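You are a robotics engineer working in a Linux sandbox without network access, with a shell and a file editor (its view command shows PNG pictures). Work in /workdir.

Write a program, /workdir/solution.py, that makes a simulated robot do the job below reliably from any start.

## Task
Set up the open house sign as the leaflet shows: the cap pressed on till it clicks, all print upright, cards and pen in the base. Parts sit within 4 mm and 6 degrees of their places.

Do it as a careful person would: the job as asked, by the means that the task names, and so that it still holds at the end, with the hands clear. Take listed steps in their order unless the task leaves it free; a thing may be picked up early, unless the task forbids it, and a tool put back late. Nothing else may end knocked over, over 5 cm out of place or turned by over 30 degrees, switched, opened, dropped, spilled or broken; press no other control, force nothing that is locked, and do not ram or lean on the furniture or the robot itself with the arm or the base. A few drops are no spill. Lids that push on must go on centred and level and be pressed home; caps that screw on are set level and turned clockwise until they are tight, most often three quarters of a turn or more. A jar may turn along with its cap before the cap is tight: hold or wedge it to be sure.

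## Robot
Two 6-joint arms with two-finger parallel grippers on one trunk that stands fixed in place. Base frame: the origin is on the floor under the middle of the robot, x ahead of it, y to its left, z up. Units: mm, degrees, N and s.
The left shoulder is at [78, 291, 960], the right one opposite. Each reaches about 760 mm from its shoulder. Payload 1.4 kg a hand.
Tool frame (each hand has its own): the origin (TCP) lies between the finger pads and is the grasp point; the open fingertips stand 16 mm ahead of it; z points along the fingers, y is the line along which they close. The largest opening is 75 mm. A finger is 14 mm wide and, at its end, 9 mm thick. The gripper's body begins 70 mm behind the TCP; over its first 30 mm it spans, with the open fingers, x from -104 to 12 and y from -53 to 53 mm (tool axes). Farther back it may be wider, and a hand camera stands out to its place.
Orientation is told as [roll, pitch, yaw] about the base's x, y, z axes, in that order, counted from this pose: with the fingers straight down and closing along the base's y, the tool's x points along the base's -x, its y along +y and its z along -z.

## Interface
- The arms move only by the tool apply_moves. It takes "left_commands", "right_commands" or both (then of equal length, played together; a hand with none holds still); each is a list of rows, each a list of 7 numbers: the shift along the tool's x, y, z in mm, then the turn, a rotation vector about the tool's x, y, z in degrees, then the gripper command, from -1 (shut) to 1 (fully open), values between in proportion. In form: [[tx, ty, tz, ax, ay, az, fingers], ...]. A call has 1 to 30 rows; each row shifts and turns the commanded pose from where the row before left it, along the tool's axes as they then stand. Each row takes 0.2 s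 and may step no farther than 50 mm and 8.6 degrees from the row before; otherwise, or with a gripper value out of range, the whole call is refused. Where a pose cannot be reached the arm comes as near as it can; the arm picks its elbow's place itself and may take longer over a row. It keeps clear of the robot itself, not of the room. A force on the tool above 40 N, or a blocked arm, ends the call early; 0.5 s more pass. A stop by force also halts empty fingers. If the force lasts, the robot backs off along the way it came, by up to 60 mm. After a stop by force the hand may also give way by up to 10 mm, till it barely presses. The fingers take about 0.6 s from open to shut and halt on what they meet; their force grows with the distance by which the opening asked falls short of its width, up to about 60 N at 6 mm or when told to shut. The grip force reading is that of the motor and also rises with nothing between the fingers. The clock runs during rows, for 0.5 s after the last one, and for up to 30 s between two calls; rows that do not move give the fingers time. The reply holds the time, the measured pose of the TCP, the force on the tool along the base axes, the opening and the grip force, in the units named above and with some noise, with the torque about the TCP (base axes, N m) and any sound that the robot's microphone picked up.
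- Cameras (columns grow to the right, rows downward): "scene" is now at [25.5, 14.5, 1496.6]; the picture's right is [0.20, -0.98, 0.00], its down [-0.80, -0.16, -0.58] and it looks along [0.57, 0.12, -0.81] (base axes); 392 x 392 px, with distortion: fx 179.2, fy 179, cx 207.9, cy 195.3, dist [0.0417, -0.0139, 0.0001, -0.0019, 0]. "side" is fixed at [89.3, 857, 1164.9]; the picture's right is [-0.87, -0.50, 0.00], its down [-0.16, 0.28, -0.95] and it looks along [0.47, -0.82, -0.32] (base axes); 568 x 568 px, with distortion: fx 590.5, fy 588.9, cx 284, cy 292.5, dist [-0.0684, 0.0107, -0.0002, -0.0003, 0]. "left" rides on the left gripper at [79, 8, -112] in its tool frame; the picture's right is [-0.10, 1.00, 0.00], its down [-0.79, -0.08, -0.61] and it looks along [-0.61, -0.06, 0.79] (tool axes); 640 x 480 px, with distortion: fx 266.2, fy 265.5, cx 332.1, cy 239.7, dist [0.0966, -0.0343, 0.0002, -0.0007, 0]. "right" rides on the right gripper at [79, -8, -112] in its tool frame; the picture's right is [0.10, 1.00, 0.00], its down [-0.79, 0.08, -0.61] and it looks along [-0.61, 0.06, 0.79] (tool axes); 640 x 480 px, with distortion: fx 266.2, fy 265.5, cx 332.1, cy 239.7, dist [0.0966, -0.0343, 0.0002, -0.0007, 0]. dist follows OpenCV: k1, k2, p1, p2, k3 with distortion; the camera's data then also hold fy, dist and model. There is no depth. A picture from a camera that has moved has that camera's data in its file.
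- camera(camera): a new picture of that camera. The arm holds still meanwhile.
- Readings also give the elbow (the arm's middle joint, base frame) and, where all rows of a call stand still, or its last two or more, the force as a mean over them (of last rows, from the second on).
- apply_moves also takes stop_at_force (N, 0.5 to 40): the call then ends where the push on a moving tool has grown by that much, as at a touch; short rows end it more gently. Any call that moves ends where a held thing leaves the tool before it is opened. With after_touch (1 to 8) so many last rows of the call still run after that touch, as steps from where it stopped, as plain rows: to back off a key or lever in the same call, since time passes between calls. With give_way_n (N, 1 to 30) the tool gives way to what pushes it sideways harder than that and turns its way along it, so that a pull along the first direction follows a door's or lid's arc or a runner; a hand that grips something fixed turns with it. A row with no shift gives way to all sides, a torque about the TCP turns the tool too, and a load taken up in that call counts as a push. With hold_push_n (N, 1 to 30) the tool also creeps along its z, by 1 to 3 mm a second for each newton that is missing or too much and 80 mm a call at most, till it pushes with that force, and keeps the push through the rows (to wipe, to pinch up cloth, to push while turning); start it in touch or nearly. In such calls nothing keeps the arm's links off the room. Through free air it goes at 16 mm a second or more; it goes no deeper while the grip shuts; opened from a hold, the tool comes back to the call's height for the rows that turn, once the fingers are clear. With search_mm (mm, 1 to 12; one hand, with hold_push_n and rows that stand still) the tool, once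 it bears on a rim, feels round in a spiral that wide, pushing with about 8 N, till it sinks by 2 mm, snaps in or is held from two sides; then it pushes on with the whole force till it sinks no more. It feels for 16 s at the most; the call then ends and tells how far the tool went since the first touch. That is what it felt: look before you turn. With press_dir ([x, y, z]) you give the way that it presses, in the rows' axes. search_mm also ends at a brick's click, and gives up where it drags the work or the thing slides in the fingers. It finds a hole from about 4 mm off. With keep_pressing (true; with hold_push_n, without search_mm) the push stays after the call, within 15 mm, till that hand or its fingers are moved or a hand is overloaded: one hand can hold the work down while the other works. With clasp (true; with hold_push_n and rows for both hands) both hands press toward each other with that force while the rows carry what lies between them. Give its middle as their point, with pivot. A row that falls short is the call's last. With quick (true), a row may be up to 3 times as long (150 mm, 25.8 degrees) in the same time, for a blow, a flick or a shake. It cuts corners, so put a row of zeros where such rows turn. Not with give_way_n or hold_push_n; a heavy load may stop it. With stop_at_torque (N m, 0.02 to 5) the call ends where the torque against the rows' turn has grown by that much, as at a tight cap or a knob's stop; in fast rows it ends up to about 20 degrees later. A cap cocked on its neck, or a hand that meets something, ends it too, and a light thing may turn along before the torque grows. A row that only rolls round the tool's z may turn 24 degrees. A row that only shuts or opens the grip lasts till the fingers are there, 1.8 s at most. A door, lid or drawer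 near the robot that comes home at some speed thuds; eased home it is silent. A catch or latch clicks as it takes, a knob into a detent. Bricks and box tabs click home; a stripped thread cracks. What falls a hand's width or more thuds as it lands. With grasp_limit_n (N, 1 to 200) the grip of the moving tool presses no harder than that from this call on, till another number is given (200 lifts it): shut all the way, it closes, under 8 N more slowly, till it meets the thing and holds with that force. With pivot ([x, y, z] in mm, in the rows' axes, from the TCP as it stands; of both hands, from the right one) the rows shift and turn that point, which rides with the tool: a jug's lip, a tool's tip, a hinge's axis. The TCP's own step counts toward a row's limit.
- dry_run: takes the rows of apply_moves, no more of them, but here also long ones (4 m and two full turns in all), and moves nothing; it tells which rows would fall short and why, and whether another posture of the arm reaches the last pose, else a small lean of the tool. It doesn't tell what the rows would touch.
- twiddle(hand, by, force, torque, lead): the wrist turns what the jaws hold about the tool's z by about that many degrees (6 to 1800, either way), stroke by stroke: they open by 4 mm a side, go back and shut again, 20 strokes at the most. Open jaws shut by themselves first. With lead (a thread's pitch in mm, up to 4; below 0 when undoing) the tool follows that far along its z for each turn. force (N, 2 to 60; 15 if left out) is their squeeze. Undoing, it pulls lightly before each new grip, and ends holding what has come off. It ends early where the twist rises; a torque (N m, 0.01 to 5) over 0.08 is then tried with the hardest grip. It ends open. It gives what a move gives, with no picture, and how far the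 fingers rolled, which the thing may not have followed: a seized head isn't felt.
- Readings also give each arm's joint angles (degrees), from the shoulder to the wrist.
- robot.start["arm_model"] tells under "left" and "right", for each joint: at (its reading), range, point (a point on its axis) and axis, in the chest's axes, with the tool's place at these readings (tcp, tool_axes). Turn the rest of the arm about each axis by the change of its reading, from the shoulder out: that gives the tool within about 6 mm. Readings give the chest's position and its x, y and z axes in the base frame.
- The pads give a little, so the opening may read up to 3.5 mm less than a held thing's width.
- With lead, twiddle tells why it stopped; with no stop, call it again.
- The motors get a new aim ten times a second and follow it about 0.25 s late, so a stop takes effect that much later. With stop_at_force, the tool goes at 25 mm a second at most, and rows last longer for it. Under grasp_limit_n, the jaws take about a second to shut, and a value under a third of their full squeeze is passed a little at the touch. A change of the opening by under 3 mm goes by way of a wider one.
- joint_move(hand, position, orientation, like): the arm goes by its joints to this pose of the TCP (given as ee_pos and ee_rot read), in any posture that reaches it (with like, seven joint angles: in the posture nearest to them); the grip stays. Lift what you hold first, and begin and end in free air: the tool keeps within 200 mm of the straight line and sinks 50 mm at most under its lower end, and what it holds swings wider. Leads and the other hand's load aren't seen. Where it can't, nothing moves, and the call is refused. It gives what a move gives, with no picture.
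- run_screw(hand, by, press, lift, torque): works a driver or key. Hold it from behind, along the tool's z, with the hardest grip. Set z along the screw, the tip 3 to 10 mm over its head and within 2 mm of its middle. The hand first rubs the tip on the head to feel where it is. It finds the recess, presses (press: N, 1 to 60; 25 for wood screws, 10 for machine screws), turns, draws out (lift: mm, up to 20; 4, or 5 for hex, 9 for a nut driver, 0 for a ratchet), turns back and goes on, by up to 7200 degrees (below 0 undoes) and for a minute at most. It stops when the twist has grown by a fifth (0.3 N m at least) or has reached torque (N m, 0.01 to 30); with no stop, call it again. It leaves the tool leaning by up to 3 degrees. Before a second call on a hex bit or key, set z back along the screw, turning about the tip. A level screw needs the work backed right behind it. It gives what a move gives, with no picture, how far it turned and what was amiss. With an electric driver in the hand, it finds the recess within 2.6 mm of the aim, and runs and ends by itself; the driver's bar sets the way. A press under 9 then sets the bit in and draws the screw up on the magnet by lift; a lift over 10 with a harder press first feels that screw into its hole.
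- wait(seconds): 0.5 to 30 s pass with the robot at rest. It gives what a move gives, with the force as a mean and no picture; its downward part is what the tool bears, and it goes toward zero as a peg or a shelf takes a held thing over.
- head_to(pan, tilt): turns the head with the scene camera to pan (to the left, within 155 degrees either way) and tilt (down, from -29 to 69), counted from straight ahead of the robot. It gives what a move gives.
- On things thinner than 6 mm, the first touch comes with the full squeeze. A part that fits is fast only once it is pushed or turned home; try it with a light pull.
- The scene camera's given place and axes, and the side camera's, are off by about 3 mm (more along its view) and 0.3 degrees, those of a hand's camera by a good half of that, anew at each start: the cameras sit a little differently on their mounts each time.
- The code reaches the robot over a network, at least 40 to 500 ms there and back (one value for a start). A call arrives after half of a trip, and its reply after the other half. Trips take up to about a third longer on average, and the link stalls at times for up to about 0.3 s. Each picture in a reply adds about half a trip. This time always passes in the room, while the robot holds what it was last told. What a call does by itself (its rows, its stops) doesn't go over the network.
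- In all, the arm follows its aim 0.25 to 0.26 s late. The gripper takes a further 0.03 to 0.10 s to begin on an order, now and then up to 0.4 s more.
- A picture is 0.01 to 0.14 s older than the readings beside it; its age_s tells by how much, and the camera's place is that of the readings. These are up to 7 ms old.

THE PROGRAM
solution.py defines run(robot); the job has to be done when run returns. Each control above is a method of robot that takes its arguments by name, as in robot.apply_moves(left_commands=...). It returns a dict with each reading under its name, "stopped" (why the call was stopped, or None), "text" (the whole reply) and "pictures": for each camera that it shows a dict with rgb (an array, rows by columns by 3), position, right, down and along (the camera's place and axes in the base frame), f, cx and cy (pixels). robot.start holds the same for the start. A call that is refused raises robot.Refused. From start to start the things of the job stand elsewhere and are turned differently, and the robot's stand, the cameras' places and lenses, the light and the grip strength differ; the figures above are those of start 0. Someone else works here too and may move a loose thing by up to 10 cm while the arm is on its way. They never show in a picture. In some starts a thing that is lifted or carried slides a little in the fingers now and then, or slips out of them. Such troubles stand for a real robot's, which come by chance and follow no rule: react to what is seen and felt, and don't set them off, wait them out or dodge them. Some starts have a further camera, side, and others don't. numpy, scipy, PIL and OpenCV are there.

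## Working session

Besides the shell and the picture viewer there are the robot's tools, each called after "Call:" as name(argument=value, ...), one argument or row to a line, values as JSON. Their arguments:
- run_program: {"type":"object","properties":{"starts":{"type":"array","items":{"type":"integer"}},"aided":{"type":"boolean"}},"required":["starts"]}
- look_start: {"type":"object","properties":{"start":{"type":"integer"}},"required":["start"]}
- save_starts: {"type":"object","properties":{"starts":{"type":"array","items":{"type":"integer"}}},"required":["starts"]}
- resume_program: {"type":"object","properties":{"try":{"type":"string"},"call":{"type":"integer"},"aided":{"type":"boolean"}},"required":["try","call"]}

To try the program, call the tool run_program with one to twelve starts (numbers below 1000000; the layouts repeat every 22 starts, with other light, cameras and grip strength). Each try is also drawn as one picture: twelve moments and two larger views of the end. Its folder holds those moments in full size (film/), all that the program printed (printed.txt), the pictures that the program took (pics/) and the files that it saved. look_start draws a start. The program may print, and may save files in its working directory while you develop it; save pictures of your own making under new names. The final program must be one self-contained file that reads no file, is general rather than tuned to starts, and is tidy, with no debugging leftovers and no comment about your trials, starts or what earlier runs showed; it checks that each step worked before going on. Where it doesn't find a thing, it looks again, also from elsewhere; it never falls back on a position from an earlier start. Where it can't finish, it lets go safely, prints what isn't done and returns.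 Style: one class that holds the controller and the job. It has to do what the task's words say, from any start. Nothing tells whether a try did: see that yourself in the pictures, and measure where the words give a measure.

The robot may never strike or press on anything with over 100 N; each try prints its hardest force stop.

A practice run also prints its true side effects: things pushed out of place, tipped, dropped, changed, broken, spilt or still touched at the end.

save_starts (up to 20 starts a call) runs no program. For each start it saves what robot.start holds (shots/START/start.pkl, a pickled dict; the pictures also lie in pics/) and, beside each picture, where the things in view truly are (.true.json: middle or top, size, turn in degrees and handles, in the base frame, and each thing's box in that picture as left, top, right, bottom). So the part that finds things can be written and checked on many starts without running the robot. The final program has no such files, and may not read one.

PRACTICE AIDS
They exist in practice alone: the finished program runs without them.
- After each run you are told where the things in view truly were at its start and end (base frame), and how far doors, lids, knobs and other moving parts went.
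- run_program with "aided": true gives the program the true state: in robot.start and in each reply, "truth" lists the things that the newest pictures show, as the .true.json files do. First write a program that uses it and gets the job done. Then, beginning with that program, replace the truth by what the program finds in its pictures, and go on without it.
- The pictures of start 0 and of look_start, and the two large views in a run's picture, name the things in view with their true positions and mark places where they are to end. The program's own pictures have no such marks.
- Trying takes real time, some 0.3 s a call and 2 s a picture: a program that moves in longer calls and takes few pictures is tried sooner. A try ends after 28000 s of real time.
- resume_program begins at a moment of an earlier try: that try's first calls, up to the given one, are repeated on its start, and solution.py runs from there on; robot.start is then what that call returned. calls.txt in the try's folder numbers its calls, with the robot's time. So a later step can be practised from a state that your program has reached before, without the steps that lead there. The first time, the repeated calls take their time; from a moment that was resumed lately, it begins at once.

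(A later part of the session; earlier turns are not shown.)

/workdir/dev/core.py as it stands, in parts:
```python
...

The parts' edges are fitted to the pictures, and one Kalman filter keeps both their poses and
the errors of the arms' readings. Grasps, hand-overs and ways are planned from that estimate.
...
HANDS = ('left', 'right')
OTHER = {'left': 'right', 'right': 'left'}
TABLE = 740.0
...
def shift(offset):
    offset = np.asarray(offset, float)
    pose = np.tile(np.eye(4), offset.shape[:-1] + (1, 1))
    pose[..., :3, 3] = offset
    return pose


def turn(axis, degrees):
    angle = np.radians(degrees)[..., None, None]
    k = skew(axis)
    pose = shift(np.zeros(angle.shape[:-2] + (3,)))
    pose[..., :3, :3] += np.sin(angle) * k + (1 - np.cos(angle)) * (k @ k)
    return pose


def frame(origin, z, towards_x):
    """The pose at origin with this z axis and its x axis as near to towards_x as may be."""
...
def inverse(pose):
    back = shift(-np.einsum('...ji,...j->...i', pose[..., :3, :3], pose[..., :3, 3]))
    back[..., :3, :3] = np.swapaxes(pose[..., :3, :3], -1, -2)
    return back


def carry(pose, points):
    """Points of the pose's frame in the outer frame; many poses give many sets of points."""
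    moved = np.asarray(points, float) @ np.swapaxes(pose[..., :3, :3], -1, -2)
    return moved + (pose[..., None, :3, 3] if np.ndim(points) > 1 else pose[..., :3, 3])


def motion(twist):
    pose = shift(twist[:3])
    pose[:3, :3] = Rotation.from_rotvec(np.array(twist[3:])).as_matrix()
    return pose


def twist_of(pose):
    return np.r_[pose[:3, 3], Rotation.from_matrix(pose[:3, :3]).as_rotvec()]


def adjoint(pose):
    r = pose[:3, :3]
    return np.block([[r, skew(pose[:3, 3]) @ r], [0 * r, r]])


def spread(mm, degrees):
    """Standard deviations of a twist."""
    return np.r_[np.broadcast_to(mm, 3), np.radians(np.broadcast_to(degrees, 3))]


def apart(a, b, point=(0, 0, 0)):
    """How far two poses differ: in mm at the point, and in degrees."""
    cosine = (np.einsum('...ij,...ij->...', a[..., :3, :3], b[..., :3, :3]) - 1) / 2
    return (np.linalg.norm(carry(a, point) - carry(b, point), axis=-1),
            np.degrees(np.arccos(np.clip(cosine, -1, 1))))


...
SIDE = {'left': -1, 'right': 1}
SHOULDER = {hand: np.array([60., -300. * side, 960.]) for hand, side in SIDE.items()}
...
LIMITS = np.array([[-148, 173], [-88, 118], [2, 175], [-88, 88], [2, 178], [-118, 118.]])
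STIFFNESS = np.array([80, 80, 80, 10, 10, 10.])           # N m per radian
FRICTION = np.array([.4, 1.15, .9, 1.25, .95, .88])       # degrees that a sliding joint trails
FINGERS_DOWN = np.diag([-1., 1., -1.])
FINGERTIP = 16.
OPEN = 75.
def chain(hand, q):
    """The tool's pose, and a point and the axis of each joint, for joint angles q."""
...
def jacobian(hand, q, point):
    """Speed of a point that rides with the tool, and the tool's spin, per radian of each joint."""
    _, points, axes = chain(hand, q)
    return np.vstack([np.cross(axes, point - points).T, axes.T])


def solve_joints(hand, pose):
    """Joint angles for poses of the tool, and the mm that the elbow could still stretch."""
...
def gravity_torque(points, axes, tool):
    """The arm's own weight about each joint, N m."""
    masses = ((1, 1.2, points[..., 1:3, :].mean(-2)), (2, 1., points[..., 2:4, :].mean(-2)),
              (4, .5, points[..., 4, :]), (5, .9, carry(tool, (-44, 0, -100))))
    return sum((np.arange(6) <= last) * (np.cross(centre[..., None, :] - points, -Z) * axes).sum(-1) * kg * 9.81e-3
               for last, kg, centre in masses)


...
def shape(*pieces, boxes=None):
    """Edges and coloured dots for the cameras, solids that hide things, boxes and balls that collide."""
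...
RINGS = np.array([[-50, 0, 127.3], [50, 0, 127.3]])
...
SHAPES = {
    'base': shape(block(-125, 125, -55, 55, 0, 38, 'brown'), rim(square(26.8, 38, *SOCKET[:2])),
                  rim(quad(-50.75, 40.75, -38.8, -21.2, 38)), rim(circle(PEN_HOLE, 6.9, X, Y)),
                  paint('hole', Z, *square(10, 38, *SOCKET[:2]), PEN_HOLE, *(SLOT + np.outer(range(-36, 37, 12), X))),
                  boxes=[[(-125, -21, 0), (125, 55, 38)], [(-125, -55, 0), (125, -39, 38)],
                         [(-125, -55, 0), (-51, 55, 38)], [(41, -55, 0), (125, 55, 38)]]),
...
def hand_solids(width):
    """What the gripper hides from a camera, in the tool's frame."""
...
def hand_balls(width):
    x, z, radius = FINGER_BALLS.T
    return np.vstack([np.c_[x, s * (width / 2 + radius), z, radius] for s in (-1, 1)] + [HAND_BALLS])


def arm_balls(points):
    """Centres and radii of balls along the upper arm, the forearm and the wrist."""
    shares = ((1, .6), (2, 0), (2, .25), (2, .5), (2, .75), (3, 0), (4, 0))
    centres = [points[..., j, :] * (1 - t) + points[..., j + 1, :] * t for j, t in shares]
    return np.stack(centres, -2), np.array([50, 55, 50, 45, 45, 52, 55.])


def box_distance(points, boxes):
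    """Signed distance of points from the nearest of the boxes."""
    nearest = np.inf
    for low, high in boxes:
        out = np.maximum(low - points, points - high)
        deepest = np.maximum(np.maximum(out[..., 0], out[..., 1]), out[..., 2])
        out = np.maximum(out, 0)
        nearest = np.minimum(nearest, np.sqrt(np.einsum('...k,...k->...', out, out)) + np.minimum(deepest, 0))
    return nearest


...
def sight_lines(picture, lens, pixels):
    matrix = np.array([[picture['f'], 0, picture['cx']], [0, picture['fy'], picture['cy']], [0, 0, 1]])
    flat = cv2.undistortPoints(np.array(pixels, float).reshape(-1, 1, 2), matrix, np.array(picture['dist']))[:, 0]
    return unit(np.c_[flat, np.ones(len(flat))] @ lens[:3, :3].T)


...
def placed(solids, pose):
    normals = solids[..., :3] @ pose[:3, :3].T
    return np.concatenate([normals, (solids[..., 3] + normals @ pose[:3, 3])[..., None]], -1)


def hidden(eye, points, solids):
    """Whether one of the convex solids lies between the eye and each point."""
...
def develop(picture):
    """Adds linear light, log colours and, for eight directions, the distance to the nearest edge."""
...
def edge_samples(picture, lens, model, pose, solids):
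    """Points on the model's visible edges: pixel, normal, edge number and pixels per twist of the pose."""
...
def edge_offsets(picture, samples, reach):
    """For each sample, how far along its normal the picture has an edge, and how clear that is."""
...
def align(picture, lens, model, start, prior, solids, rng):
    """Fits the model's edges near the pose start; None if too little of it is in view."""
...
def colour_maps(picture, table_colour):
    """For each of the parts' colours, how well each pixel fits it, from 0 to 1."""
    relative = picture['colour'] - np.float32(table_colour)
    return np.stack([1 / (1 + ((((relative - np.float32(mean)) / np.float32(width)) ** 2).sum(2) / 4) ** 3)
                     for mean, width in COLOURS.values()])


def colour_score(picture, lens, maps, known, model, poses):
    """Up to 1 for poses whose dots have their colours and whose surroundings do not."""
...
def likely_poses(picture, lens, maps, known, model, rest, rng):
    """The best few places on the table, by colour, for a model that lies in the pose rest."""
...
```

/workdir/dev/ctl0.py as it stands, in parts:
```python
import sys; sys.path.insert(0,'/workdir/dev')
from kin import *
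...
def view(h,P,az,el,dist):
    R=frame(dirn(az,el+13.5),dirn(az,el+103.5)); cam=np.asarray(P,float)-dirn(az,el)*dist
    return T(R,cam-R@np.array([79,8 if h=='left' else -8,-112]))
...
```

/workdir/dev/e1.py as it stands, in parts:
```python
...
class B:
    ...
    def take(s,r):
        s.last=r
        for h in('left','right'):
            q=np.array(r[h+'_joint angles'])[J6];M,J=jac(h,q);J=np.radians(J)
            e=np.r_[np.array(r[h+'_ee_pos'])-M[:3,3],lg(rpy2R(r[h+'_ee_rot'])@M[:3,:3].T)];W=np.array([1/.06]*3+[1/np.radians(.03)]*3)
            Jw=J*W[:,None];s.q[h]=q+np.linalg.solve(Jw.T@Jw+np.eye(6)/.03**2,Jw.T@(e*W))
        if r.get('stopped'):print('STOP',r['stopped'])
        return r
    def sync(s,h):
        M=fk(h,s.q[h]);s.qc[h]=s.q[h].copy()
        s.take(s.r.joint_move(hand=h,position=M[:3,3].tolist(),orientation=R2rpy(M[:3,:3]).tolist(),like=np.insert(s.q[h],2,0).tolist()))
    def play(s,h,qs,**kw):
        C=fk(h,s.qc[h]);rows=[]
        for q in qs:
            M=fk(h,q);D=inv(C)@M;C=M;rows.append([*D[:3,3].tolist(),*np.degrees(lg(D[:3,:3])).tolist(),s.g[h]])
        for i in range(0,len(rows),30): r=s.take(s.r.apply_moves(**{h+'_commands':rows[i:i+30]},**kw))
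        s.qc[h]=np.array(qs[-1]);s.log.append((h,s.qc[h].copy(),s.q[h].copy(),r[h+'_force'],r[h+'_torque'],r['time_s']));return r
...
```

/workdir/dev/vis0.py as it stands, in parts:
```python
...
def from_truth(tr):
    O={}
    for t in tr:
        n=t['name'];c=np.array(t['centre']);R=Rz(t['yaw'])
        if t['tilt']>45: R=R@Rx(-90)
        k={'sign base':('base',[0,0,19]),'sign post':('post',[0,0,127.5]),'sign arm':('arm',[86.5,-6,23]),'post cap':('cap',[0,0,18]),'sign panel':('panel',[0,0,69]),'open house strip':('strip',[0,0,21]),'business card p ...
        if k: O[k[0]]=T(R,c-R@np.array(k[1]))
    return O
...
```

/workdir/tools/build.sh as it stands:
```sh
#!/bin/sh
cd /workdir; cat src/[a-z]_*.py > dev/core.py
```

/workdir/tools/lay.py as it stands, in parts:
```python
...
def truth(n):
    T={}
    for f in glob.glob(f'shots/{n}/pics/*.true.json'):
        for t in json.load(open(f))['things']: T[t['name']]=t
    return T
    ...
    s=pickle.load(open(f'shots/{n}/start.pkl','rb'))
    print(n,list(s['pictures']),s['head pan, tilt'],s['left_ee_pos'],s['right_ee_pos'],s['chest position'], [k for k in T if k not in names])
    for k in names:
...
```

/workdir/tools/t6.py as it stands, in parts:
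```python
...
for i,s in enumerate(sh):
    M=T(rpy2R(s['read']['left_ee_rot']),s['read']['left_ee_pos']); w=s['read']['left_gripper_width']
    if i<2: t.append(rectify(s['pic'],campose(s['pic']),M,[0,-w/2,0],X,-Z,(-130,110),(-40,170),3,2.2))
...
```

```bash
cd /workdir; cat > src/d_job.py <<'E'
# ---------------------------------------------------------------- how the parts lie, are held and are joined

def lying(name, attitude, height=0.):
    """The pose over the table's origin of a part that rests in this attitude."""
    return shift(Z * (height - carry(attitude, SHAPES[name].corners)[:, 2].min())) @ attitude


UPRIGHT = np.eye(4)
ON_BACK = turn(X, -90)
AS_LAID_OUT = {'base': UPRIGHT, 'leaflet': turn(X, -30), 'panel': shift(6 * Z), 'strip': shift(6 * Z), 'arm': UPRIGHT,
               'post': lying('post', ON_BACK), 'cards': lying('cards', ON_BACK), 'pen': shift(16 * Z) @ ON_BACK,
               'cap': UPRIGHT}
STANDS = {'panel': ('holder', shift((0, -28, -6))), 'strip': ('holder', shift((0, 28, -6))),
          'pen': ('pen rest', shift((0, 16, 67)) @ inverse(ON_BACK))}


def pinches(across, width, spots, towards, tilts, past, room=12., cost=0., leans=(0,)):
    """Grasps that close along across; the fingers point towards, tilted, and end past each spot."""
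    rows = []
    for spot, tilt, flip, lean in itertools.product(np.array(spots, float), tilts, (1, -1), leans):
        z = carry(turn(across, tilt), towards)
        grip = frame(spot + z * (past - FINGERTIP), z, np.cross(across * flip, z))
        leaning = shift(spot) @ turn(X, lean) @ shift(-spot) @ grip
        rows.append((grip, leaning, width, min(width + 2 * room, OPEN), cost + abs(lean) / 12))
    return rows


def grasp_table(name, *groups):
    grip, reach, width, opening, cost = map(np.array, zip(*itertools.chain(*groups)))
    centres, radii = placed_balls(grip, opening)
    free = (box_distance(centres, SHAPES[name].boxes) - radii).min(1) > -.5
    return Record(grip=grip[free], reach=reach[free], width=width[free], opening=opening[free], cost=cost[free])


def placed_balls(tools, width):
    """Centres and radii of the hand's balls for poses of the tool and openings."""
    shut = hand_balls(0)
    sideways = np.multiply.outer(width, (hand_balls(1) - shut)[:, 1])
    return carry(tools, shut[:, :3]) + sideways[..., None] * tools[..., None, :3, 1], shut[:, 3]


ALL_ROUND = range(0, 360, 15)
GRASPS = {
    'base': grasp_table('base', pinches(Y, 16.2, [(-5, -46.9, 38)], -Z, range(-45, 46, 15), 10, room=4)),
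    'post': grasp_table('post', *[pinches(across, 26, [(0, 0, z)], np.cross(across, Z), tilts, 9, cost=abs(z - 115) / 90)
                                  for across in (X, Y) for z in (85, 115, 145)
                                  for tilts in [[t + back for t in range(-40, 41, 10) for back in (0, 180)]]]),
    'arm': grasp_table('arm', pinches(Y, 32, [(0, 0, 20)], -Z, range(-70, 71, 10), 13),
                       pinches(Y, 14, [(100, 0, 13)], -Z, range(-60, 61, 15), 9, cost=1.)),
    'cap': grasp_table('cap', *[pinches(across, 36, [(0, 0, 19)], -Z, range(-60, 61, 10), 13) for across in (X, Y)]),
    'panel': grasp_table('panel', pinches(X, 22, RINGS, Y, range(-50, 1, 10), 5, room=9)),
    'strip': grasp_table('strip', *[pinches(Y, 4, [(x, 0, 34)], -Z, range(-75, 76, 15), 9, room=8, cost=abs(x) / 150,
                                            leans=(0, 6, 12)) for x in (-45, 0, 45)]),
    'cards': grasp_table('cards', pinches(Z, 51, [(x, 0, 25.5) for x in (-28, 28)], Y, range(-30, 31, 15), 4.5),
                         pinches(Y, 16, [(x, 0, 39) for x in (-25, 0, 25)], -Z, range(-60, 61, 15), 9, room=8)),
    'pen': grasp_table('pen', pinches(X, 11.5, [(0, 0, z) for z in (65, 85)], Y, range(-40, 41, 10), 7)),
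}


E
sed -i 's/^def grasp_table(name, \*groups):/def grasp_table(name, *groups):/' src/d_job.py
cat > src/e_class.py <<'E'
class Setback(Exception):
    """A step did not work out."""


class SignSetter:
    def __init__(self, robot):
        self.robot = robot
        self.rng = np.random.default_rng(1)
        self.q, self.aim, self.width = {}, {}, {}
        self.opening = dict.fromkeys(HANDS, OPEN)
        self.trail = {hand: np.array([-FRICTION, FRICTION]) for hand in HANDS}
        self.pose, self.held_by = {}, {}
        self.table_colour = {}
        self.start_filter()
        self.read(robot.start)

    # ------------------------------------------------------------ the estimate

    def start_filter(self):
        """The state holds the errors of each arm and camera, and a small twist for each thing."""
        bend = np.radians([[0] * 6, [.03, .05, .05, .3, .15, .15], [.12, 0, 0, .03, .17, .12]])
        bend_spread = np.radians([[2] * 6, [.02, .03, .03, .15, .12, .1], [.05] * 6])
        self.wobble = spread(.4, .1)
        priors = {('scene', 'lens'): (0, spread((3, 3, 5), .35))}
        for hand in HANDS:
            priors.update({(hand, 'joints'): (bend.ravel(), bend_spread.ravel()), (hand, 'stand'): (0, spread(9, .8)),
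                           (hand, 'tool'): (0, spread(1, .4)), (hand, 'wobble'): (0, self.wobble),
                           (hand, 'lens'): (0, spread((1.2, 1.2, 2), .2))})
        priors.update({name: (0, np.zeros(6)) for name in SHAPES})
        ends = np.cumsum([len(sigma) for _, sigma in priors.values()])
        self.slot = {key: slice(end - len(priors[key][1]), end) for key, end in zip(priors, ends)}
        self.state = np.concatenate([mean + 0 * sigma for mean, sigma in priors.values()])
        self.covariance = np.diag(np.concatenate([sigma ** 2 for _, sigma in priors.values()]))

    def error(self, *key):
        return self.state[self.slot[key]]

    def mounts(self, hand):
        """The errors before and after the arm's joints, as poses."""
        return (shift(SHOULDER[hand]) @ motion(self.error(hand, 'stand')) @ shift(-SHOULDER[hand]),
                motion(self.error(hand, 'tool') + self.error(hand, 'wobble')))

    def loads(self, hand, q, lag):
        """What bends the joints beyond their readings: a constant, the torque and the play."""
        tool, points, axes = chain(hand, q)
        torque = gravity_torque(points, axes, tool) - STIFFNESS * np.radians(lag)
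        return np.stack(np.broadcast_arrays(1, torque, -np.clip(lag / FRICTION, -1, 1)), -2)

    def bend(self, hand, q, lag):
        return np.degrees((self.loads(hand, q, lag) * self.error(hand, 'joints').reshape(3, 6)).sum(-2))

    def lag(self, hand):
        return self.aim[hand] - self.q[hand]

    def true_chain(self, hand, q=None):
        """Like chain, for where the arm truly is at these readings or at the present ones."""
        q = self.q[hand] if q is None else q
        stand, mount = self.mounts(hand)
        tool, points, axes = chain(hand, q + self.bend(hand, self.q[hand], self.lag(hand)))
        return stand @ tool @ mount, carry(stand, points), axes @ stand[:3, :3].T

    def tool(self, hand):
        return self.true_chain(hand)[0]

    def joints_for(self, hand, tools, exact=False):
        """Readings that put the tool truly at these poses, and the room left to the joints' limits."""
        stand, mount = self.mounts(hand)
        bent, stretch = solve_joints(hand, inverse(stand) @ tools @ inverse(mount))
        q = bent - self.bend(hand, self.q[hand], self.lag(hand))
        if exact:
            q = bent - self.bend(hand, q, self.lag(hand))
        return q, np.minimum(np.minimum(q - LIMITS[:, 0], LIMITS[:, 1] - q).min(-1), stretch / 2)

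    def where(self, name):
        return self.tool(self.held_by[name]) @ self.pose[name] if name in self.held_by else self.pose[name]

    def things(self, *but):
        return {name: self.where(name) for name in self.pose if name not in but}

    def load_of(self, hand):
        return next((name for name, holder in self.held_by.items() if holder == hand), None)

    def sensitivity(self, hand, key, pose):
        """The twist, in the base frame, per state of the thing at pose that rides on this hand, if any."""
        rates = np.zeros((6, len(self.state)))
        rates[:, self.slot[key]] = adjoint(pose)
        if hand in HANDS:
            tool, points, axes = self.true_chain(hand)
            screws = np.vstack([np.cross(points, axes).T, axes.T])
            rates[:, self.slot[hand, 'joints']] = np.hstack([screws * load for load in
                                                             self.loads(hand, self.q[hand], self.lag(hand))])
            rates[:, self.slot[hand, 'stand']] = adjoint(shift(SHOULDER[hand]))
            rates[:, self.slot[hand, 'tool']] = rates[:, self.slot[hand, 'wobble']] = adjoint(tool)
        return rates

    def loosen(self, names, about, sigma):
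        """These things may have moved as one, by so much in the axes of the pose about."""
        root = np.zeros((len(self.state), 6))
        for name in names:
            root[self.slot[name]] = adjoint(inverse(self.where(name)) @ about) * sigma
        self.covariance += root @ root.T

    def middle(self, name):
        return shift(carry(self.where(name), SHAPES[name].centre))

    def put(self, name, pose, sigma, hand=None):
        """Starts afresh on a thing: on the table, or at this pose in a hand."""
        self.pose[name] = pose
        self.held_by.pop(name, None)
        if hand:
            self.held_by[name] = hand
        self.covariance[self.slot[name]] = self.covariance[:, self.slot[name]] = 0
        self.loosen([name], self.tool(hand) @ shift(8 * Z) if hand else self.middle(name), sigma)

    def read(self, reply):
        """Takes in the readings; the tool's pose refines the rounded joint angles."""
        self.reply = reply
        for hand in HANDS:
            q = np.delete(reply[hand + '_joint angles'], 2)
            tool = chain(hand, q)[0]
            told = Rotation.from_euler('xyz', reply[hand + '_ee_rot'], degrees=True).as_matrix() @ FINGERS_DOWN
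            miss = np.r_[reply[hand + '_ee_pos'] - tool[:3, 3], Rotation.from_matrix(told @ tool[:3, :3].T).as_rotvec()]
            noise = spread(.06, .03)
            rates = np.radians(jacobian(hand, q, tool[:3, 3])) / noise[:, None]
            q = q + np.linalg.solve(rates.T @ rates + np.eye(6) / .03 ** 2, rates.T @ (miss / noise))
            kept = np.exp(-np.linalg.norm(q - self.q.get(hand, q)) / 30)
            slot = self.slot[hand, 'wobble']
            self.state[slot] *= kept
            self.covariance[slot] *= kept
            self.covariance[:, slot] *= kept
            self.covariance[slot, slot] += np.diag(self.wobble ** 2) * (1 - kept ** 2)
            self.q[hand], self.width[hand] = q, reply[hand + '_gripper_width']

    # ------------------------------------------------------------ seeing

    def snap(self, camera):
        picture = develop(dict(self.robot.camera(camera=camera)['pictures'][camera], camera=camera))
        told = frame(np.array(picture['position']), picture['along'], picture['right'])
        picture['mount'] = inverse(chain(camera, self.q[camera])[0]) @ told if camera in HANDS else told
        return picture

    def lens(self, picture):
        camera = picture['camera']
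        mount = picture['mount'] @ motion(self.error(camera, 'lens'))
        return self.tool(camera) @ mount if camera in HANDS else mount

    def blinds(self, *but):
        """All the solids that can hide something."""
        hands = [placed(hand_solids(self.width[hand]), self.tool(hand)) for hand in HANDS]
        return np.vstack(hands + [placed(SHAPES[name].solids, pose) for name, pose in self.things(*but).items()])

    def track(self, picture, name):
        """Fits one thing and corrects the estimate by it. Returns the fit's quality, or None if out of view."""
        camera, lens, pose = picture['camera'], self.lens(picture), self.where(name)
        rates = adjoint(inverse(pose)) @ (self.sensitivity(self.held_by.get(name), name, pose)
                                          - self.sensitivity(camera, (camera, 'lens'), lens))
        cross = self.covariance @ rates.T
        prior = rates @ cross + np.diag(spread(.01, .01) ** 2)
        fit = align(picture, lens, SHAPES[name], pose, prior, self.blinds(name), self.rng)
        if fit is None:
            return None
        if fit.quality > .5:
            gain = cross @ np.linalg.inv(np.eye(6) + fit.information @ prior)
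            self.state += gain @ fit.evidence
            self.covariance -= gain @ fit.information @ cross.T
            self.covariance = (self.covariance + self.covariance.T) / 2
            for each in self.pose:
                self.pose[each] = self.pose[each] @ motion(self.state[self.slot[each]])
                self.state[self.slot[each]] = 0
        return fit.quality

    def look(self, camera, *last):
        """Takes a picture and tracks the parts in it, those named last. Returns it, with each fit's quality."""
        picture = self.snap(camera)
        names = [name for name in GRASPS if name in self.pose and name not in last] + list(last)
        picture['quality'] = {name: self.track(picture, name) for name in names}
        return picture

    def prepare_search(self, picture):
        """Notes where the picture was taken and what hides the table, and makes its colour maps."""
        lens = picture['lens'] = self.lens(picture)
        rows, columns = picture['rgb'].shape[:2]
        grid = np.stack(np.meshgrid(np.arange(2, columns, 4), np.arange(2, rows, 4)), -1)
        lines = sight_lines(picture, lens, grid)
        picture['floor'] = lens[:3, 3] + lines * ((TABLE - 8 - lens[2, 3]) / np.minimum(lines[:, 2:], -.05))
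        picture['hands'] = self.blinds(*self.pose)
        if picture['camera'] not in self.table_colour:
            x, y = picture['floor'][:, :2].T
            bare = (abs(x - 420) < 160) & (abs(y - 100) < 380) & ~hidden(lens[:3, 3], picture['floor'], picture['hands'])
            self.table_colour[picture['camera']] = np.median(picture['colour'][2::4, 2::4].reshape(-1, 3)[bare], 0)
        picture['maps'] = colour_maps(picture, self.table_colour[picture['camera']])
        return picture

    def find(self, name, pictures, rests):
        """Searches the pictures for a thing that lies in one of the rests. Returns whether it was found."""
        model, candidates = SHAPES[name], []
        others = [placed(SHAPES[other].solids, pose) for other, pose in self.things(name, *self.held_by).items()]
        for picture in pictures:
            solids = np.vstack([picture['hands']] + others)
            rows, columns = picture['rgb'].shape[:2]
            known = hidden(picture['lens'][:3, 3], picture['floor'], solids).reshape(len(range(2, rows, 4)), -1)
            known = cv2.resize(np.uint8(known), (columns, rows), interpolation=cv2.INTER_NEAREST) > 0
            for rest in rests:
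                candidates += [Record(score=score, pose=pose, picture=picture, solids=solids, known=known, rest=rest)
                               for score, pose in likely_poses(picture, picture['lens'], picture['maps'], known,
                                                               model, rest, self.rng)]
        candidates = sorted(candidates, key=lambda c: -c.score)[:8]
        for c in candidates:
            root = adjoint(inverse(c.pose) @ shift(carry(c.pose, model.centre))) * spread((5, 5, 2), (.7, .7, 4))
            fit = align(c.picture, c.picture['lens'], model, c.pose, root @ root.T, c.solids, self.rng)
            c.score = 0
            if fit:
                c.pose = fit.pose
                c.score = fit.quality * fit.count / (fit.count + 10) * colour_score(
                    c.picture, c.picture['lens'], c.picture['maps'], c.known, model, c.pose[None])[0]
        best = max(candidates, key=lambda c: c.score, default=None)
        self.note_find(name, candidates)
        if best is None or best.score < .2:
            return False
        flat = (best.pose @ inverse(best.rest))[:3, :3]
        pose = shift(TABLE * Z) @ turn(Z, np.degrees(np.arctan2(flat[1, 0] - flat[0, 1], flat[0, 0] + flat[1, 1]))) @ best.rest
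        pose = shift((carry(best.pose, model.centre) - carry(pose, model.centre)) * (1, 1, 0)) @ pose
        in_stand = name in STANDS and best.rest is AS_LAID_OUT[name]
        self.put(name, pose, spread((4, 4, .8), (1.5, 1.5, 2)) if in_stand else spread((4, 4, .2), (.05, .05, 2)))
        if in_stand:
            self.pose[STANDS[name][0]] = pose @ STANDS[name][1]
        return True

    def note_find(self, name, candidates):
        pass

    # ------------------------------------------------------------ moving

    def take_over(self, hand):
        """Makes the commanded pose known by commanding the present one."""
        q = self.aim[hand] = self.q[hand]
        tool = chain(hand, q)[0]
        rot = Rotation.from_matrix(tool[:3, :3] @ FINGERS_DOWN).as_euler('xyz', degrees=True)
        self.read(self.robot.joint_move(hand=hand, position=tool[:3, 3].tolist(), orientation=rot.tolist(),
                                        like=np.insert(q, 2, 0).tolist()))

    def send(self, hand, aims, **options):
        """Commands these joint angles, one row each or more where a step is too long. False if stopped."""
        steps = [self.aim[hand]]
        for aim in np.clip(aims, LIMITS[:, 0] + .3, LIMITS[:, 1] - .3):
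            mm, degrees = apart(chain(hand, steps[-1])[0], chain(hand, aim)[0])
            steps += list(np.linspace(steps[-1], aim, int(max(mm / 42, degrees / 7.2)) + 2)[1:])
        tools = chain(hand, np.array(steps))[0]
        rows = [(twist_of(step) / spread(1, 1)).tolist() + [2 * self.opening[hand] / OPEN - 1]
                for step in inverse(tools[:-1]) @ tools[1:]]
        for first in range(0, len(rows), 30):
            self.aim[hand] = steps[min(first + 30, len(rows))]
            self.read(self.robot.apply_moves(**{hand + '_commands': rows[first:first + 30]}, **options))
            if self.reply['stopped']:
                self.aim[hand] = self.q[hand]
                return False
        return True

    def weight_aim(self, hand, q):
        """The degrees of aim that bear the weight of what the hand holds."""
        name = self.load_of(hand)
        if name is None:
            return 0 * q
        tool, points, axes = chain(hand, q)
        lever = carry(tool @ self.pose[name], SHAPES[name].centre)[..., None, :] - points
        return np.degrees((np.cross(lever, Z) * axes).sum(-1) * WEIGHT[name] / 1000 / STIFFNESS)

    def follow(self, hand, path, learn=True, extra=0):
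        """Leads the joints along the path, aiming ahead by their friction. False if stopped."""
        start, joints = self.q[hand], np.arange(6)
        lead = np.clip(self.lag(hand) - self.weight_aim(hand, start), *self.trail[hand])
        anchor, aims = start, []
        for q in path:
            moving = abs(q - anchor) > .1
            lead = np.where(moving, self.trail[hand][(q > anchor) * 1, joints], lead)
            anchor = np.where(moving, q, anchor)
            aims.append(q + lead)
        aims = np.array(aims + aims[-1:] * 2)
        borne = self.weight_aim(hand, aims)
        if not self.send(hand, aims + borne + extra):
            return False
        if learn:
            side = (lead > self.trail[hand].mean(0)) * 1
            surprise = np.clip(path[-1] - self.q[hand], -.6, .6) * (np.ptp(np.vstack([start, path]), axis=0) > .4)
            self.trail[hand] += .2 * surprise
            self.trail[hand][side, joints] += .25 * surprise
        return True

    def drive(self, hand, path, **options):
        if not self.follow(hand, path, **options):
            raise Setback(self.reply['stopped'])

    def glide(self, hand, goal):
        """Goes straight in joint space, starting and ending gently."""
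        start = self.q[hand]
        mm, degrees = apart(chain(hand, start)[0], chain(hand, goal)[0])
        pace = .7 if self.load_of(hand) else 1.
        rows = int(max(mm / 28, degrees / 5, abs(goal - start).max() / 5) / pace) + 2
        share = np.interp(np.arange(1, rows + 1) / rows, (0, .2, .8, 1), (0, .12, .88, 1))
        self.drive(hand, start + (goal - start) * share[:, None])

    def line(self, hand, goal, step=8.):
        """Joint angles along the straight way of the tool to the goal."""
        start = self.tool(hand)
        way = twist_of(inverse(start) @ goal)
        rows = int(max(np.linalg.norm(way[:3]) / step, np.degrees(np.linalg.norm(way[3:])) / 2.5)) + 1
        path, room = self.joints_for(hand, np.array([start @ motion(way * (i + 1) / rows) for i in range(rows)]), True)
        if room.min() < -.5:
            raise Setback('the way is out of reach')
        return path

    def slide(self, hand, goal, step=8., **options):
        self.drive(hand, self.line(hand, goal, step), **options)

    def settle(self, hand, goal, point=(0, 0, 0), within=1., lever=50., upright=1., away=Z):
        """Brings a point of the tool's frame to its goal in spite of the joints' sticking.

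        Each round strokes anew only the joints that promise the least remaining error; they draw
        back in the direction away first. Errors of angle count as at the end of the lever.
        """
        weights = np.r_[1, 1, upright, [lever] * 3]
        subsets = np.array(list(itertools.product((0, 1), repeat=6)))
        for _ in range(9):
            tool, q = self.tool(hand), self.q[hand]
            spot = carry(tool, point)
            miss = weights * np.r_[carry(goal, point) - spot, twist_of(goal @ inverse(tool))[3:]]
            if np.linalg.norm(miss) < within:
                return True
            rates = np.radians(jacobian(hand, q + self.bend(hand, q, self.lag(hand)), spot))
            partial = weights[:, None] * rates * subsets[:, None, :]
            steps = np.linalg.solve(np.swapaxes(partial, 1, 2) @ partial + .02 * np.eye(6),
                                    (miss @ partial)[..., None])[..., 0]
            left = ((miss - np.einsum('sij,sj->si', partial, steps)) ** 2).sum(1) + .13 ** 2 * (partial ** 2).sum((1, 2))
            best = 1 + left[1:].argmin()
            step, short = steps[best], (subsets[best] > 0) & (abs(steps[best]) < .45)
            back = q + short * (step + .65 * np.where(away @ rates[:3] < 0, -1, 1))
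            self.drive(hand, [back] * 2 * int(short.any()) + [(back + q + step) / 2, q + step])
        return False

    def grip(self, hand, opening, **options):
        self.opening[hand] = opening
        self.send(hand, [self.aim[hand]] * 3, **options)

    # ------------------------------------------------------------ keeping clear

    def gap(self, centres, radii, things):
        """The least distance of each set of balls from the table, the robot's trunk and these things."""
        nearest = np.minimum(centres[..., 2] - TABLE, box_distance(centres, SURROUNDINGS))
        for name, pose in things.items():
            nearest = np.minimum(nearest, box_distance(carry(inverse(pose), centres), SHAPES[name].boxes))
        return (nearest - radii).min(-1)

    def body(self, hand, q):
        """Centres and radii of the balls of arm and hand."""
        tool, points, _ = self.true_chain(hand, q)
        (fist, fist_radii), (arm, arm_radii) = placed_balls(tool, max(self.opening[hand], self.width[hand])), arm_balls(points)
        return np.concatenate([fist, arm], -2), np.r_[fist_radii, arm_radii], tool

    def clearance(self, hand, q, others=None):
        """The least distance of the arm and its load, at joint angles q, from everything else."""
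        centres, radii, tool = self.body(hand, q)
        load = self.load_of(hand)
        if load:
            points = carry(tool @ self.pose[load], SHAPES[load].points)
            centres, radii = np.concatenate([centres, points], -2), np.r_[radii, np.zeros(points.shape[-2])]
        nearest = self.gap(centres, radii, self.things(load))
        for other_q in [self.q[OTHER[hand]]] if others is None else others:
            theirs, their_radii, _ = self.body(OTHER[hand], other_q)
            squares = (centres ** 2).sum(-1)[..., None] + (theirs ** 2).sum(-1) - 2 * centres @ theirs.T
            nearest = np.minimum(nearest, (np.sqrt(squares.clip(0)) - radii[:, None] - their_radii).min((-1, -2)))
        return nearest

    def route(self, hand, goal):
        """Joint angles to pass on a free way to the goal, or None."""
        start = self.q[hand]
        ends = self.clearance(hand, np.array([start, goal]))

        def free(a, b):
            q = np.linspace(a, b, int(abs(b - a) @ (1, 1, .7, .4, .4, .2) / 2) + 3)
            near = [np.minimum(end, 25) - 2 + .25 * abs(q - at) @ (1, 1, .7, .4, .4, .2)
                    for end, at in zip(ends, (start, goal))]
            return (self.clearance(hand, q) > np.minimum(np.minimum(*near), 22)).all()

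        if free(start, goal):
            return [goal]
        for scatter in (8, 18, 35):
            vias = start + (goal - start) * self.rng.uniform(-.1, 1.1, (400, 1))
            vias += self.rng.normal(size=(400, 6)) * scatter * (.7, 1, 1, 1.5, 1, .5)
            vias = np.clip(vias, LIMITS[:, 0] + (4, 4, 30, 4, 4, 4), LIMITS[:, 1] - 4)
            vias = vias[self.clearance(hand, vias) > 25]
            vias = vias[np.argsort(np.linalg.norm(vias - start, axis=1) + np.linalg.norm(vias - goal, axis=1))][:60]
            firsts = []
            for via in vias:
                if free(start, via):
                    if free(via, goal):
                        return [via, goal]
                    firsts.append(via)
            lasts = [via for via in vias if free(via, goal)] if firsts else []
            for a, b in itertools.product(firsts[:6], lasts[:6]):
                if free(a, b):
                    return [a, b, goal]
        return None

    def travel(self, hand, goal):
        """Goes to these joint angles by a free way; the other hand makes room if it has to."""
        way = self.route(hand, goal)
        if way is None and not self.load_of(OTHER[hand]) and self.park(OTHER[hand]):
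            way = self.route(hand, goal)
        if way is None:
            raise Setback('no free way')
        for q in way:
            self.glide(hand, q)

    def park(self, hand):
        """Takes the hand aside. Returns whether it moved."""
        way = None if abs(self.q[hand] - PARKED).max() < 5 else self.route(hand, PARKED)
        for q in way or []:
            self.glide(hand, q)
        return way is not None

E
cat >> src/d_job.py <<'E'
WEIGHT = {'base': 6., 'post': .8, 'arm': .5, 'cap': .15, 'panel': .6, 'strip': .2, 'cards': .5, 'pen': .2}
SURROUNDINGS = np.array([[(-300, -380, 0), (130, 380, 950)], [(880, -2000, 0), (2000, 2000, 2000)]], float)
PARKED = np.array([-45, 0, 90, 70, 90, 0.])


E
cat > src/h_run.py <<'E'
    # ------------------------------------------------------------ the job

    def survey(self, hand):
        """Pictures of this hand's side of the table from above."""
        pictures = []
        for x, y, z, tilt in ((330, 400, 1000, 0), (370, 380, 1020, 22), (370, 170, 1020, 22), (330, 150, 1000, 0)):
            y = 60 - SIDE[hand] * (y - 60)
            tool = frame(np.array([x, y, z]), carry(turn(Y, -tilt), -Z), -X)
            self.travel(hand, self.joints_for(hand, tool)[0])
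            pictures.append(self.prepare_search(self.look(hand)))
        self.park(hand)
        return pictures

    def find_everything(self):
        for hand in HANDS:
            self.take_over(hand)
        for hand in HANDS:
            self.park(hand)
        self.read(self.robot.head_to(pan=12, tilt=52))
        overview = [self.prepare_search(self.snap('scene'))]
        for name in ('leaflet', 'base'):
            self.find(name, overview, [AS_LAID_OUT[name]])
        pictures = self.survey('left') + self.survey('right')
        for name, rest in AS_LAID_OUT.items():
            if name != 'leaflet':
                self.find(name, pictures, [rest])


def run(robot):
    SignSetter(robot).find_everything()
E
cat > dev/dbg.py <<'E'
import sys,pickle,time,os
sys.path.insert(0,'/workdir/dev')
from core import *
import core
np.set_printoptions(precision=1,suppress=True,linewidth=200)
NAMES={'sign base':('base',[0,0,19]),'sign post':('post',[0,0,127.5]),'sign arm':('arm',[82.5,-6,23]),'post cap':('cap',[0,0,18]),'sign panel':('panel',[0,0,69]),'open house strip':('strip',[0,0,21]),'business card pack':('cards',[0,0,25.5]),'pen':('pen',[0,0,67])}
def yaw(M): return np.degrees(np.arctan2(M[1,0],M[0,0]))
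def overlay(s,p,lens=None,sc=1):
    im=cv2.resize(p['rgb'][...,::-1],None,fx=sc,fy=sc,interpolation=cv2.INTER_CUBIC).copy()
    lens=s.lens(p) if lens is None else lens
    for n,M in s.things().items():
        if not len(SHAPES[n].edges): continue
        e=edge_samples(p,lens,SHAPES[n],M,s.blinds(n))
        if not len(e.pixels): continue
        o,c=edge_offsets(p,e,1.5)
        for u,g in zip(e.pixels,(c>0)&(abs(o)<.7)):
            x,y=np.rint((u+.5)*sc-.5).astype(int); im[y,x]=(0,255,0) if g else (255,0,255)
            if sc>1: im[y:y+2,x:x+2]=im[y,x]
    return im[::-1,::-1] if p['camera']!='scene' else im
class Link:
    def __init__(s,r,log): s.r=r;s.n=0;s.log=log;s.start=r.start;s.Refused=getattr(r,'Refused',Exception);s.truth={};s.t=0;s.take(r.start)
    def take(s,x):
        for t in x.get('truth') or []:
            if t['name'] in NAMES: s.truth[NAMES[t['name']][0]]=dict(t,n=s.n)
        s.t=x.get('time_s',s.t)
    def __getattr__(s,k):
        f=getattr(s.r,k)
        def g(**kw):
            s.n+=1;x=f(**kw);s.take(x)
            odd=[l for l in x['text'].split('\n') if not l.startswith(('left','right','time_s','chest','head pan','truth')) and l.strip()] if k!='camera' else []
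            if odd or x.get('stopped'): s.log('REPLY',k,x.get('stopped'),[l[:200] for l in odd[:3]])
            return x
        return g
class Debug(SignSetter):
    def __init__(s,robot):
        s.file=open('log.txt','w');s.t0=time.time();s.cpu=time.process_time();os.makedirs('ov',exist_ok=True);s.robot=None
        super().__init__(Link(robot,s.log))
    def log(s,*a):
        print('[%d]'%(s.robot.n if s.robot else 0),*a,file=s.file,flush=True)
    def snapshot(s): return {k:v for k,v in s.__dict__.items() if k not in('robot','file','t0','cpu')}
    def save(s,tag): pickle.dump(s.snapshot(),open('state_%s.pkl'%tag,'wb'));s.log('SAVED',tag)
    def load(s,path): s.__dict__.update(pickle.load(open(path,'rb')))
    def versus(s,n):
        t=s.robot.truth.get(n)
        if not t or n not in s.pose or t['n']<s.robot.n: return ''
        c=[v[1] for v in NAMES.values() if v[0]==n][0];M=s.where(n)
        return str(carry(M,c)-t['centre'])
    def snap(s,camera):
        s.before=pickle.dumps(s.snapshot_light());p=super().snap(camera)
        pickle.dump((s.before,{k:v for k,v in p.items() if k not in('light','colour','distance','rgb')}),open('ov/%03d.pkl'%s.robot.n,'wb'))
        cv2.imwrite('ov/%03d_raw.png'%s.robot.n,p['rgb'][...,::-1]);return p
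    def snapshot_light(s): return {k:v for k,v in s.snapshot().items() if k not in('before','reply')}
    def look(s,camera,*last):
        p=super().look(camera,*last)
        s.log('look',camera,' '.join('%s%s %.2f%s'%('*'*(n in last),n,q,s.versus(n) if n in last else '') for n,q in p['quality'].items() if q is not None))
        cv2.imwrite('ov/%03d.png'%s.robot.n,overlay(s,p,sc=2));return p
    def note_find(s,name,c):
        s.log('find',name,' '.join('%.2f(%d,%d,%d)'%(x.score,*carry(x.pose,SHAPES[name].centre)[:2],yaw(x.pose)) for x in sorted(c,key=lambda x:-x.score)[:8]))
    def settle(s,hand,goal,point=(0,0,0),*a,**k):
        n=s.robot.n;r=super().settle(hand,goal,point,*a,**k);t=s.tool(hand)
        s.log('settle',hand,r,s.robot.n-n,carry(t,point)-carry(goal,point),np.degrees(twist_of(t@inverse(goal))[3:]));return r
    def end(s): s.log('END real %.0f cpu %.0f sim %.0f'%(time.time()-s.t0,time.process_time()-s.cpu,s.robot.t))
E
cat > solution.py <<'E'
import sys; sys.path.insert(0,'/workdir/dev')
from dbg import *
def run(robot):
    s=Debug(robot)
    try:
        s.find_everything(); s.save('found')
        for n in GRASPS:
            if n in s.pose and n in s.robot.truth:
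                t=s.robot.truth[n];c=[v[1] for v in NAMES.values() if v[0]==n][0];M=s.where(n);s.log(n,carry(M,c)-t['centre'],'%.0f'%(yaw(M)-t['yaw']))
    finally: s.end()
E
tools/build.sh; python3 -c "
import sys;sys.path.insert(0,'dev')
from core import *
print({k:len(v.grip) for k,v in GRASPS.items()}); print(chain('right',PARKED)[0])"
```

```text
{'base': 10, 'post': 184, 'arm': 32, 'cap': 52, 'panel': 24, 'strip': 168, 'cards': 74, 'pen': 36}
[[-6.64463024e-01  7.07106781e-01  2.41844763e-01  2.76262220e+02]
 [ 6.64463024e-01  7.07106781e-01 -2.41844763e-01 -5.16262220e+02]
 [-3.42020143e-01  0.00000000e+00 -9.39692621e-01  1.04314298e+03]
 [ 0.00000000e+00  0.00000000e+00  0.00000000e+00  1.00000000e+00]]
```

Call:
run_program(
  starts=[0,1,2,5,9,14],
  aided=true,
)

```text
start 0: the program ran to its end; ended at 53 s after 24 calls; force stops 0; side effects: none; picture: runs/013_start0/film.png
truly, at the start (base frame, mm): sign base middle [569.0, 104.0, 759.0], turned -88.0 degrees; sign post middle [543.0, 281.0, 753.0], turned -87.0 degrees; sign arm middle [535.0, 366.0, 763.0], turned 10.0 degrees; sign panel middle [583.0, -196.0, 815.0], turned -70.0 degrees; open house strip middle [531.0, -216.0, 767.0], turned -70.0 degrees; business card pack middle [340.0, -43.0, 748.0], turned -75.0 degrees; pen middle [382.0, -146.0, 756.0], turned -81.0 degrees; post cap middle [438.0, 131.0, 758.0], turned 102.0 degrees; pen rest middle [382.0, -146.0, 747.0], turned -81.0 degrees; slotted holder middle [557.0, -206.0, 749.0], turned -70.0 degrees
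truly, at the end (base frame, mm): sign base middle [569.0, 104.0, 759.0], turned -88.0 degrees; sign post middle [543.0, 281.0, 753.0], turned -87.0 degrees; sign arm middle [535.0, 366.0, 763.0], turned 10.0 degrees; sign panel middle [583.0, -196.0, 815.0], turned -70.0 degrees; open house strip middle [531.0, -216.0, 767.0], turned -70.0 degrees; business card pack middle [340.0, -43.0, 748.0], turned -75.0 degrees; pen middle [382.0, -146.0, 756.0], turned -81.0 degrees; post cap middle [438.0, 131.0, 758.0], turned 102.0 degrees; silk gladiolus middle [474.0, 575.0, 776.0], turned -90.0 degrees; silk gladiolus middle [474.0, 650.0, 776.0], turned -90.0 degrees; stem rest middle [466.0, 650.0, 759.0], turned -90.0 degrees; silk gladiolus middle [474.0, 725.0, 776.0], turned -90.0 degrees

start 1: the program ran to its end; ended at 47 s after 24 calls; force stops 0; side effects: none; picture: runs/013_start1/film.png
truly, at the start (base frame, mm): sign base middle [447.0, 206.0, 759.0], turned 17.0 degrees; sign post middle [444.0, 340.0, 753.0], turned -91.0 degrees; sign arm middle [446.0, 463.0, 763.0], turned 11.0 degrees; sign panel middle [571.0, -38.0, 815.0], turned -90.0 degrees; open house strip middle [515.0, -39.0, 767.0], turned -90.0 degrees; business card pack middle [348.0, 40.0, 748.0], turned -99.0 degrees; pen middle [382.0, -113.0, 756.0], turned -107.0 degrees; post cap middle [593.0, 547.0, 758.0], turned -11.0 degrees; pen rest middle [382.0, -113.0, 747.0], turned -107.0 degrees; silk gladiolus middle [474.0, 675.0, 776.0], turned -90.0 degrees; stem rest middle [466.0, 750.0, 759.0], turned -90.0 degrees; silk gladiolus middle [474.0, 750.0, 776.0], turned -90.0 degrees
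truly, at the end (base frame, mm): sign base middle [447.0, 206.0, 759.0], turned 17.0 degrees; sign post middle [444.0, 340.0, 753.0], turned -91.0 degrees; sign arm middle [446.0, 463.0, 763.0], turned 11.0 degrees; sign panel middle [571.0, -38.0, 815.0], turned -90.0 degrees; open house strip middle [515.0, -39.0, 767.0], turned -90.0 degrees; business card pack middle [348.0, 40.0, 748.0], turned -99.0 degrees; pen middle [382.0, -113.0, 756.0], turned -107.0 degrees; post cap middle [593.0, 547.0, 758.0], turned -11.0 degrees; silk gladiolus middle [474.0, 675.0, 776.0], turned -90.0 degrees; silk gladiolus middle [474.0, 750.0, 776.0], turned -90.0 degrees; stem rest middle [466.0, 750.0, 759.0], turned -90.0 degrees

start 2: the program ran to its end; ended at 51 s after 24 calls; force stops 0; side effects: none; picture: runs/013_start2/film.png
truly, at the start (base frame, mm): sign base middle [394.0, 176.0, 759.0], turned -6.0 degrees; sign post middle [404.0, 407.0, 753.0], turned -104.0 degrees; sign arm middle [483.0, 518.0, 763.0], turned -4.0 degrees; sign panel middle [547.0, -5.0, 815.0], turned -92.0 degrees; open house strip middle [491.0, -3.0, 767.0], turned -92.0 degrees; business card pack middle [368.0, -4.0, 748.0], turned -114.0 degrees; pen middle [352.0, -124.0, 756.0], turned -84.0 degrees; post cap middle [382.0, 300.0, 758.0], turned -94.0 degrees; pen rest middle [352.0, -124.0, 747.0], turned -84.0 degrees; slotted holder middle [519.0, -4.0, 749.0], turned -92.0 degrees
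truly, at the end (base frame, mm): sign base middle [394.0, 176.0, 759.0], turned -6.0 degrees; sign post middle [404.0, 407.0, 753.0], turned -104.0 degrees; sign arm middle [483.0, 518.0, 763.0], turned -4.0 degrees; sign panel middle [547.0, -5.0, 815.0], turned -92.0 degrees; open house strip middle [491.0, -3.0, 767.0], turned -92.0 degrees; business card pack middle [368.0, -4.0, 748.0], turned -114.0 degrees; pen middle [352.0, -124.0, 756.0], turned -84.0 degrees; post cap middle [382.0, 300.0, 758.0], turned -94.0 degrees; silk gladiolus middle [424.0, 725.0, 776.0], turned -90.0 degrees; silk gladiolus middle [424.0, 800.0, 776.0], turned -90.0 degrees; stem rest middle [416.0, 800.0, 759.0], turned -90.0 degrees

start 5: the program ran to its end; ended at 52 s after 24 calls; force stops 0; side effects: none; picture: runs/013_start5/film.png
truly, at the start (base frame, mm): sign base middle [571.0, 182.0, 759.0], turned -149.0 degrees; sign post middle [546.0, 327.0, 753.0], turned -92.0 degrees; sign arm middle [373.0, 256.0, 763.0], turned -92.0 degrees; sign panel middle [638.0, -96.0, 815.0], turned -73.0 degrees; open house strip middle [585.0, -113.0, 767.0], turned -73.0 degrees; business card pack middle [481.0, -3.0, 748.0], turned -63.0 degrees; pen middle [389.0, -187.0, 756.0], turned -117.0 degrees; post cap middle [420.0, 458.0, 758.0], turned -74.0 degrees; pen rest middle [389.0, -187.0, 747.0], turned -117.0 degrees
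truly, at the end (base frame, mm): sign base middle [571.0, 182.0, 759.0], turned -149.0 degrees; sign post middle [546.0, 327.0, 753.0], turned -92.0 degrees; sign arm middle [373.0, 256.0, 763.0], turned -92.0 degrees; sign panel middle [638.0, -96.0, 815.0], turned -73.0 degrees; open house strip middle [585.0, -113.0, 767.0], turned -73.0 degrees; business card pack middle [481.0, -3.0, 748.0], turned -63.0 degrees; pen middle [389.0, -187.0, 756.0], turned -117.0 degrees; post cap middle [420.0, 458.0, 758.0], turned -74.0 degrees; silk gladiolus middle [524.0, 625.0, 776.0], turned -90.0 degrees; stem rest middle [516.0, 700.0, 759.0], turned -90.0 degrees; silk gladiolus middle [524.0, 700.0, 776.0], turned -90.0 degrees

start 9: the program ran to its end; ended at 55 s after 24 calls; force stops 0; side effects: none; picture: runs/013_start9/film.png
truly, at the start (base frame, mm): sign base middle [506.0, 53.0, 759.0], turned 111.0 degrees; sign post middle [598.0, 226.0, 753.0], turned -91.0 degrees; sign arm middle [545.0, 308.0, 763.0], turned 11.0 degrees; sign panel middle [662.0, -213.0, 815.0], turned -90.0 degrees; open house strip middle [606.0, -212.0, 767.0], turned -90.0 degrees; business card pack middle [466.0, -186.0, 748.0], turned -108.0 degrees; pen middle [502.0, -300.0, 756.0], turned -77.0 degrees; post cap middle [444.0, 430.0, 758.0], turned 164.0 degrees; pen rest middle [502.0, -300.0, 747.0], turned -77.0 degrees; slotted holder middle [634.0, -212.0, 749.0], turned -90.0 degrees
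truly, at the end (base frame, mm): sign base middle [506.0, 53.0, 759.0], turned 111.0 degrees; sign post middle [598.0, 226.0, 753.0], turned -91.0 degrees; sign arm middle [545.0, 308.0, 763.0], turned 11.0 degrees; sign panel middle [662.0, -213.0, 815.0], turned -90.0 degrees; open house strip middle [606.0, -212.0, 767.0], turned -90.0 degrees; business card pack middle [466.0, -186.0, 748.0], turned -108.0 degrees; pen middle [502.0, -300.0, 756.0], turned -77.0 degrees; post cap middle [444.0, 430.0, 758.0], turned 164.0 degrees; silk gladiolus middle [574.0, 525.0, 776.0], turned -90.0 degrees; stem rest middle [566.0, 600.0, 759.0], turned -90.0 degrees; silk gladiolus middle [574.0, 600.0, 776.0], turned -90.0 degrees; pen rest middle [502.0, -300.0, 747.0], turned -77.0 degrees; silk gladiolus middle [574.0, 675.0, 776.0], turned -90.0 degrees

start 14: the program ran to its end; ended at 53 s after 24 calls; force stops 0; side effects: none; picture: runs/013_start14/film.png
truly, at the start (base frame, mm): sign base middle [531.0, 176.0, 759.0], turned -23.0 degrees; sign post middle [541.0, 348.0, 753.0], turned -86.0 degrees; sign arm middle [319.0, 189.0, 763.0], turned 105.0 degrees; sign panel middle [580.0, -55.0, 815.0], turned -116.0 degrees; open house strip middle [530.0, -30.0, 767.0], turned -116.0 degrees; business card pack middle [307.0, -31.0, 748.0], turned -88.0 degrees; pen middle [385.0, -156.0, 756.0], turned -61.0 degrees; post cap middle [390.0, 473.0, 758.0], turned -105.0 degrees; pen rest middle [385.0, -156.0, 747.0], turned -61.0 degrees; slotted holder middle [555.0, -42.0, 749.0], turned -116.0 degrees
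truly, at the end (base frame, mm): sign base middle [531.0, 176.0, 759.0], turned -23.0 degrees; sign post middle [541.0, 348.0, 753.0], turned -86.0 degrees; sign arm middle [319.0, 189.0, 763.0], turned 105.0 degrees; sign panel middle [580.0, -55.0, 815.0], turned -116.0 degrees; open house strip middle [530.0, -30.0, 767.0], turned -116.0 degrees; business card pack middle [307.0, -31.0, 748.0], turned -88.0 degrees; pen middle [385.0, -156.0, 756.0], turned -61.0 degrees; post cap middle [390.0, 473.0, 758.0], turned -105.0 degrees; silk gladiolus middle [474.0, 675.0, 776.0], turned -90.0 degrees; silk gladiolus middle [474.0, 750.0, 776.0], turned -90.0 degrees; stem rest middle [466.0, 750.0, 759.0], turned -90.0 degrees
```

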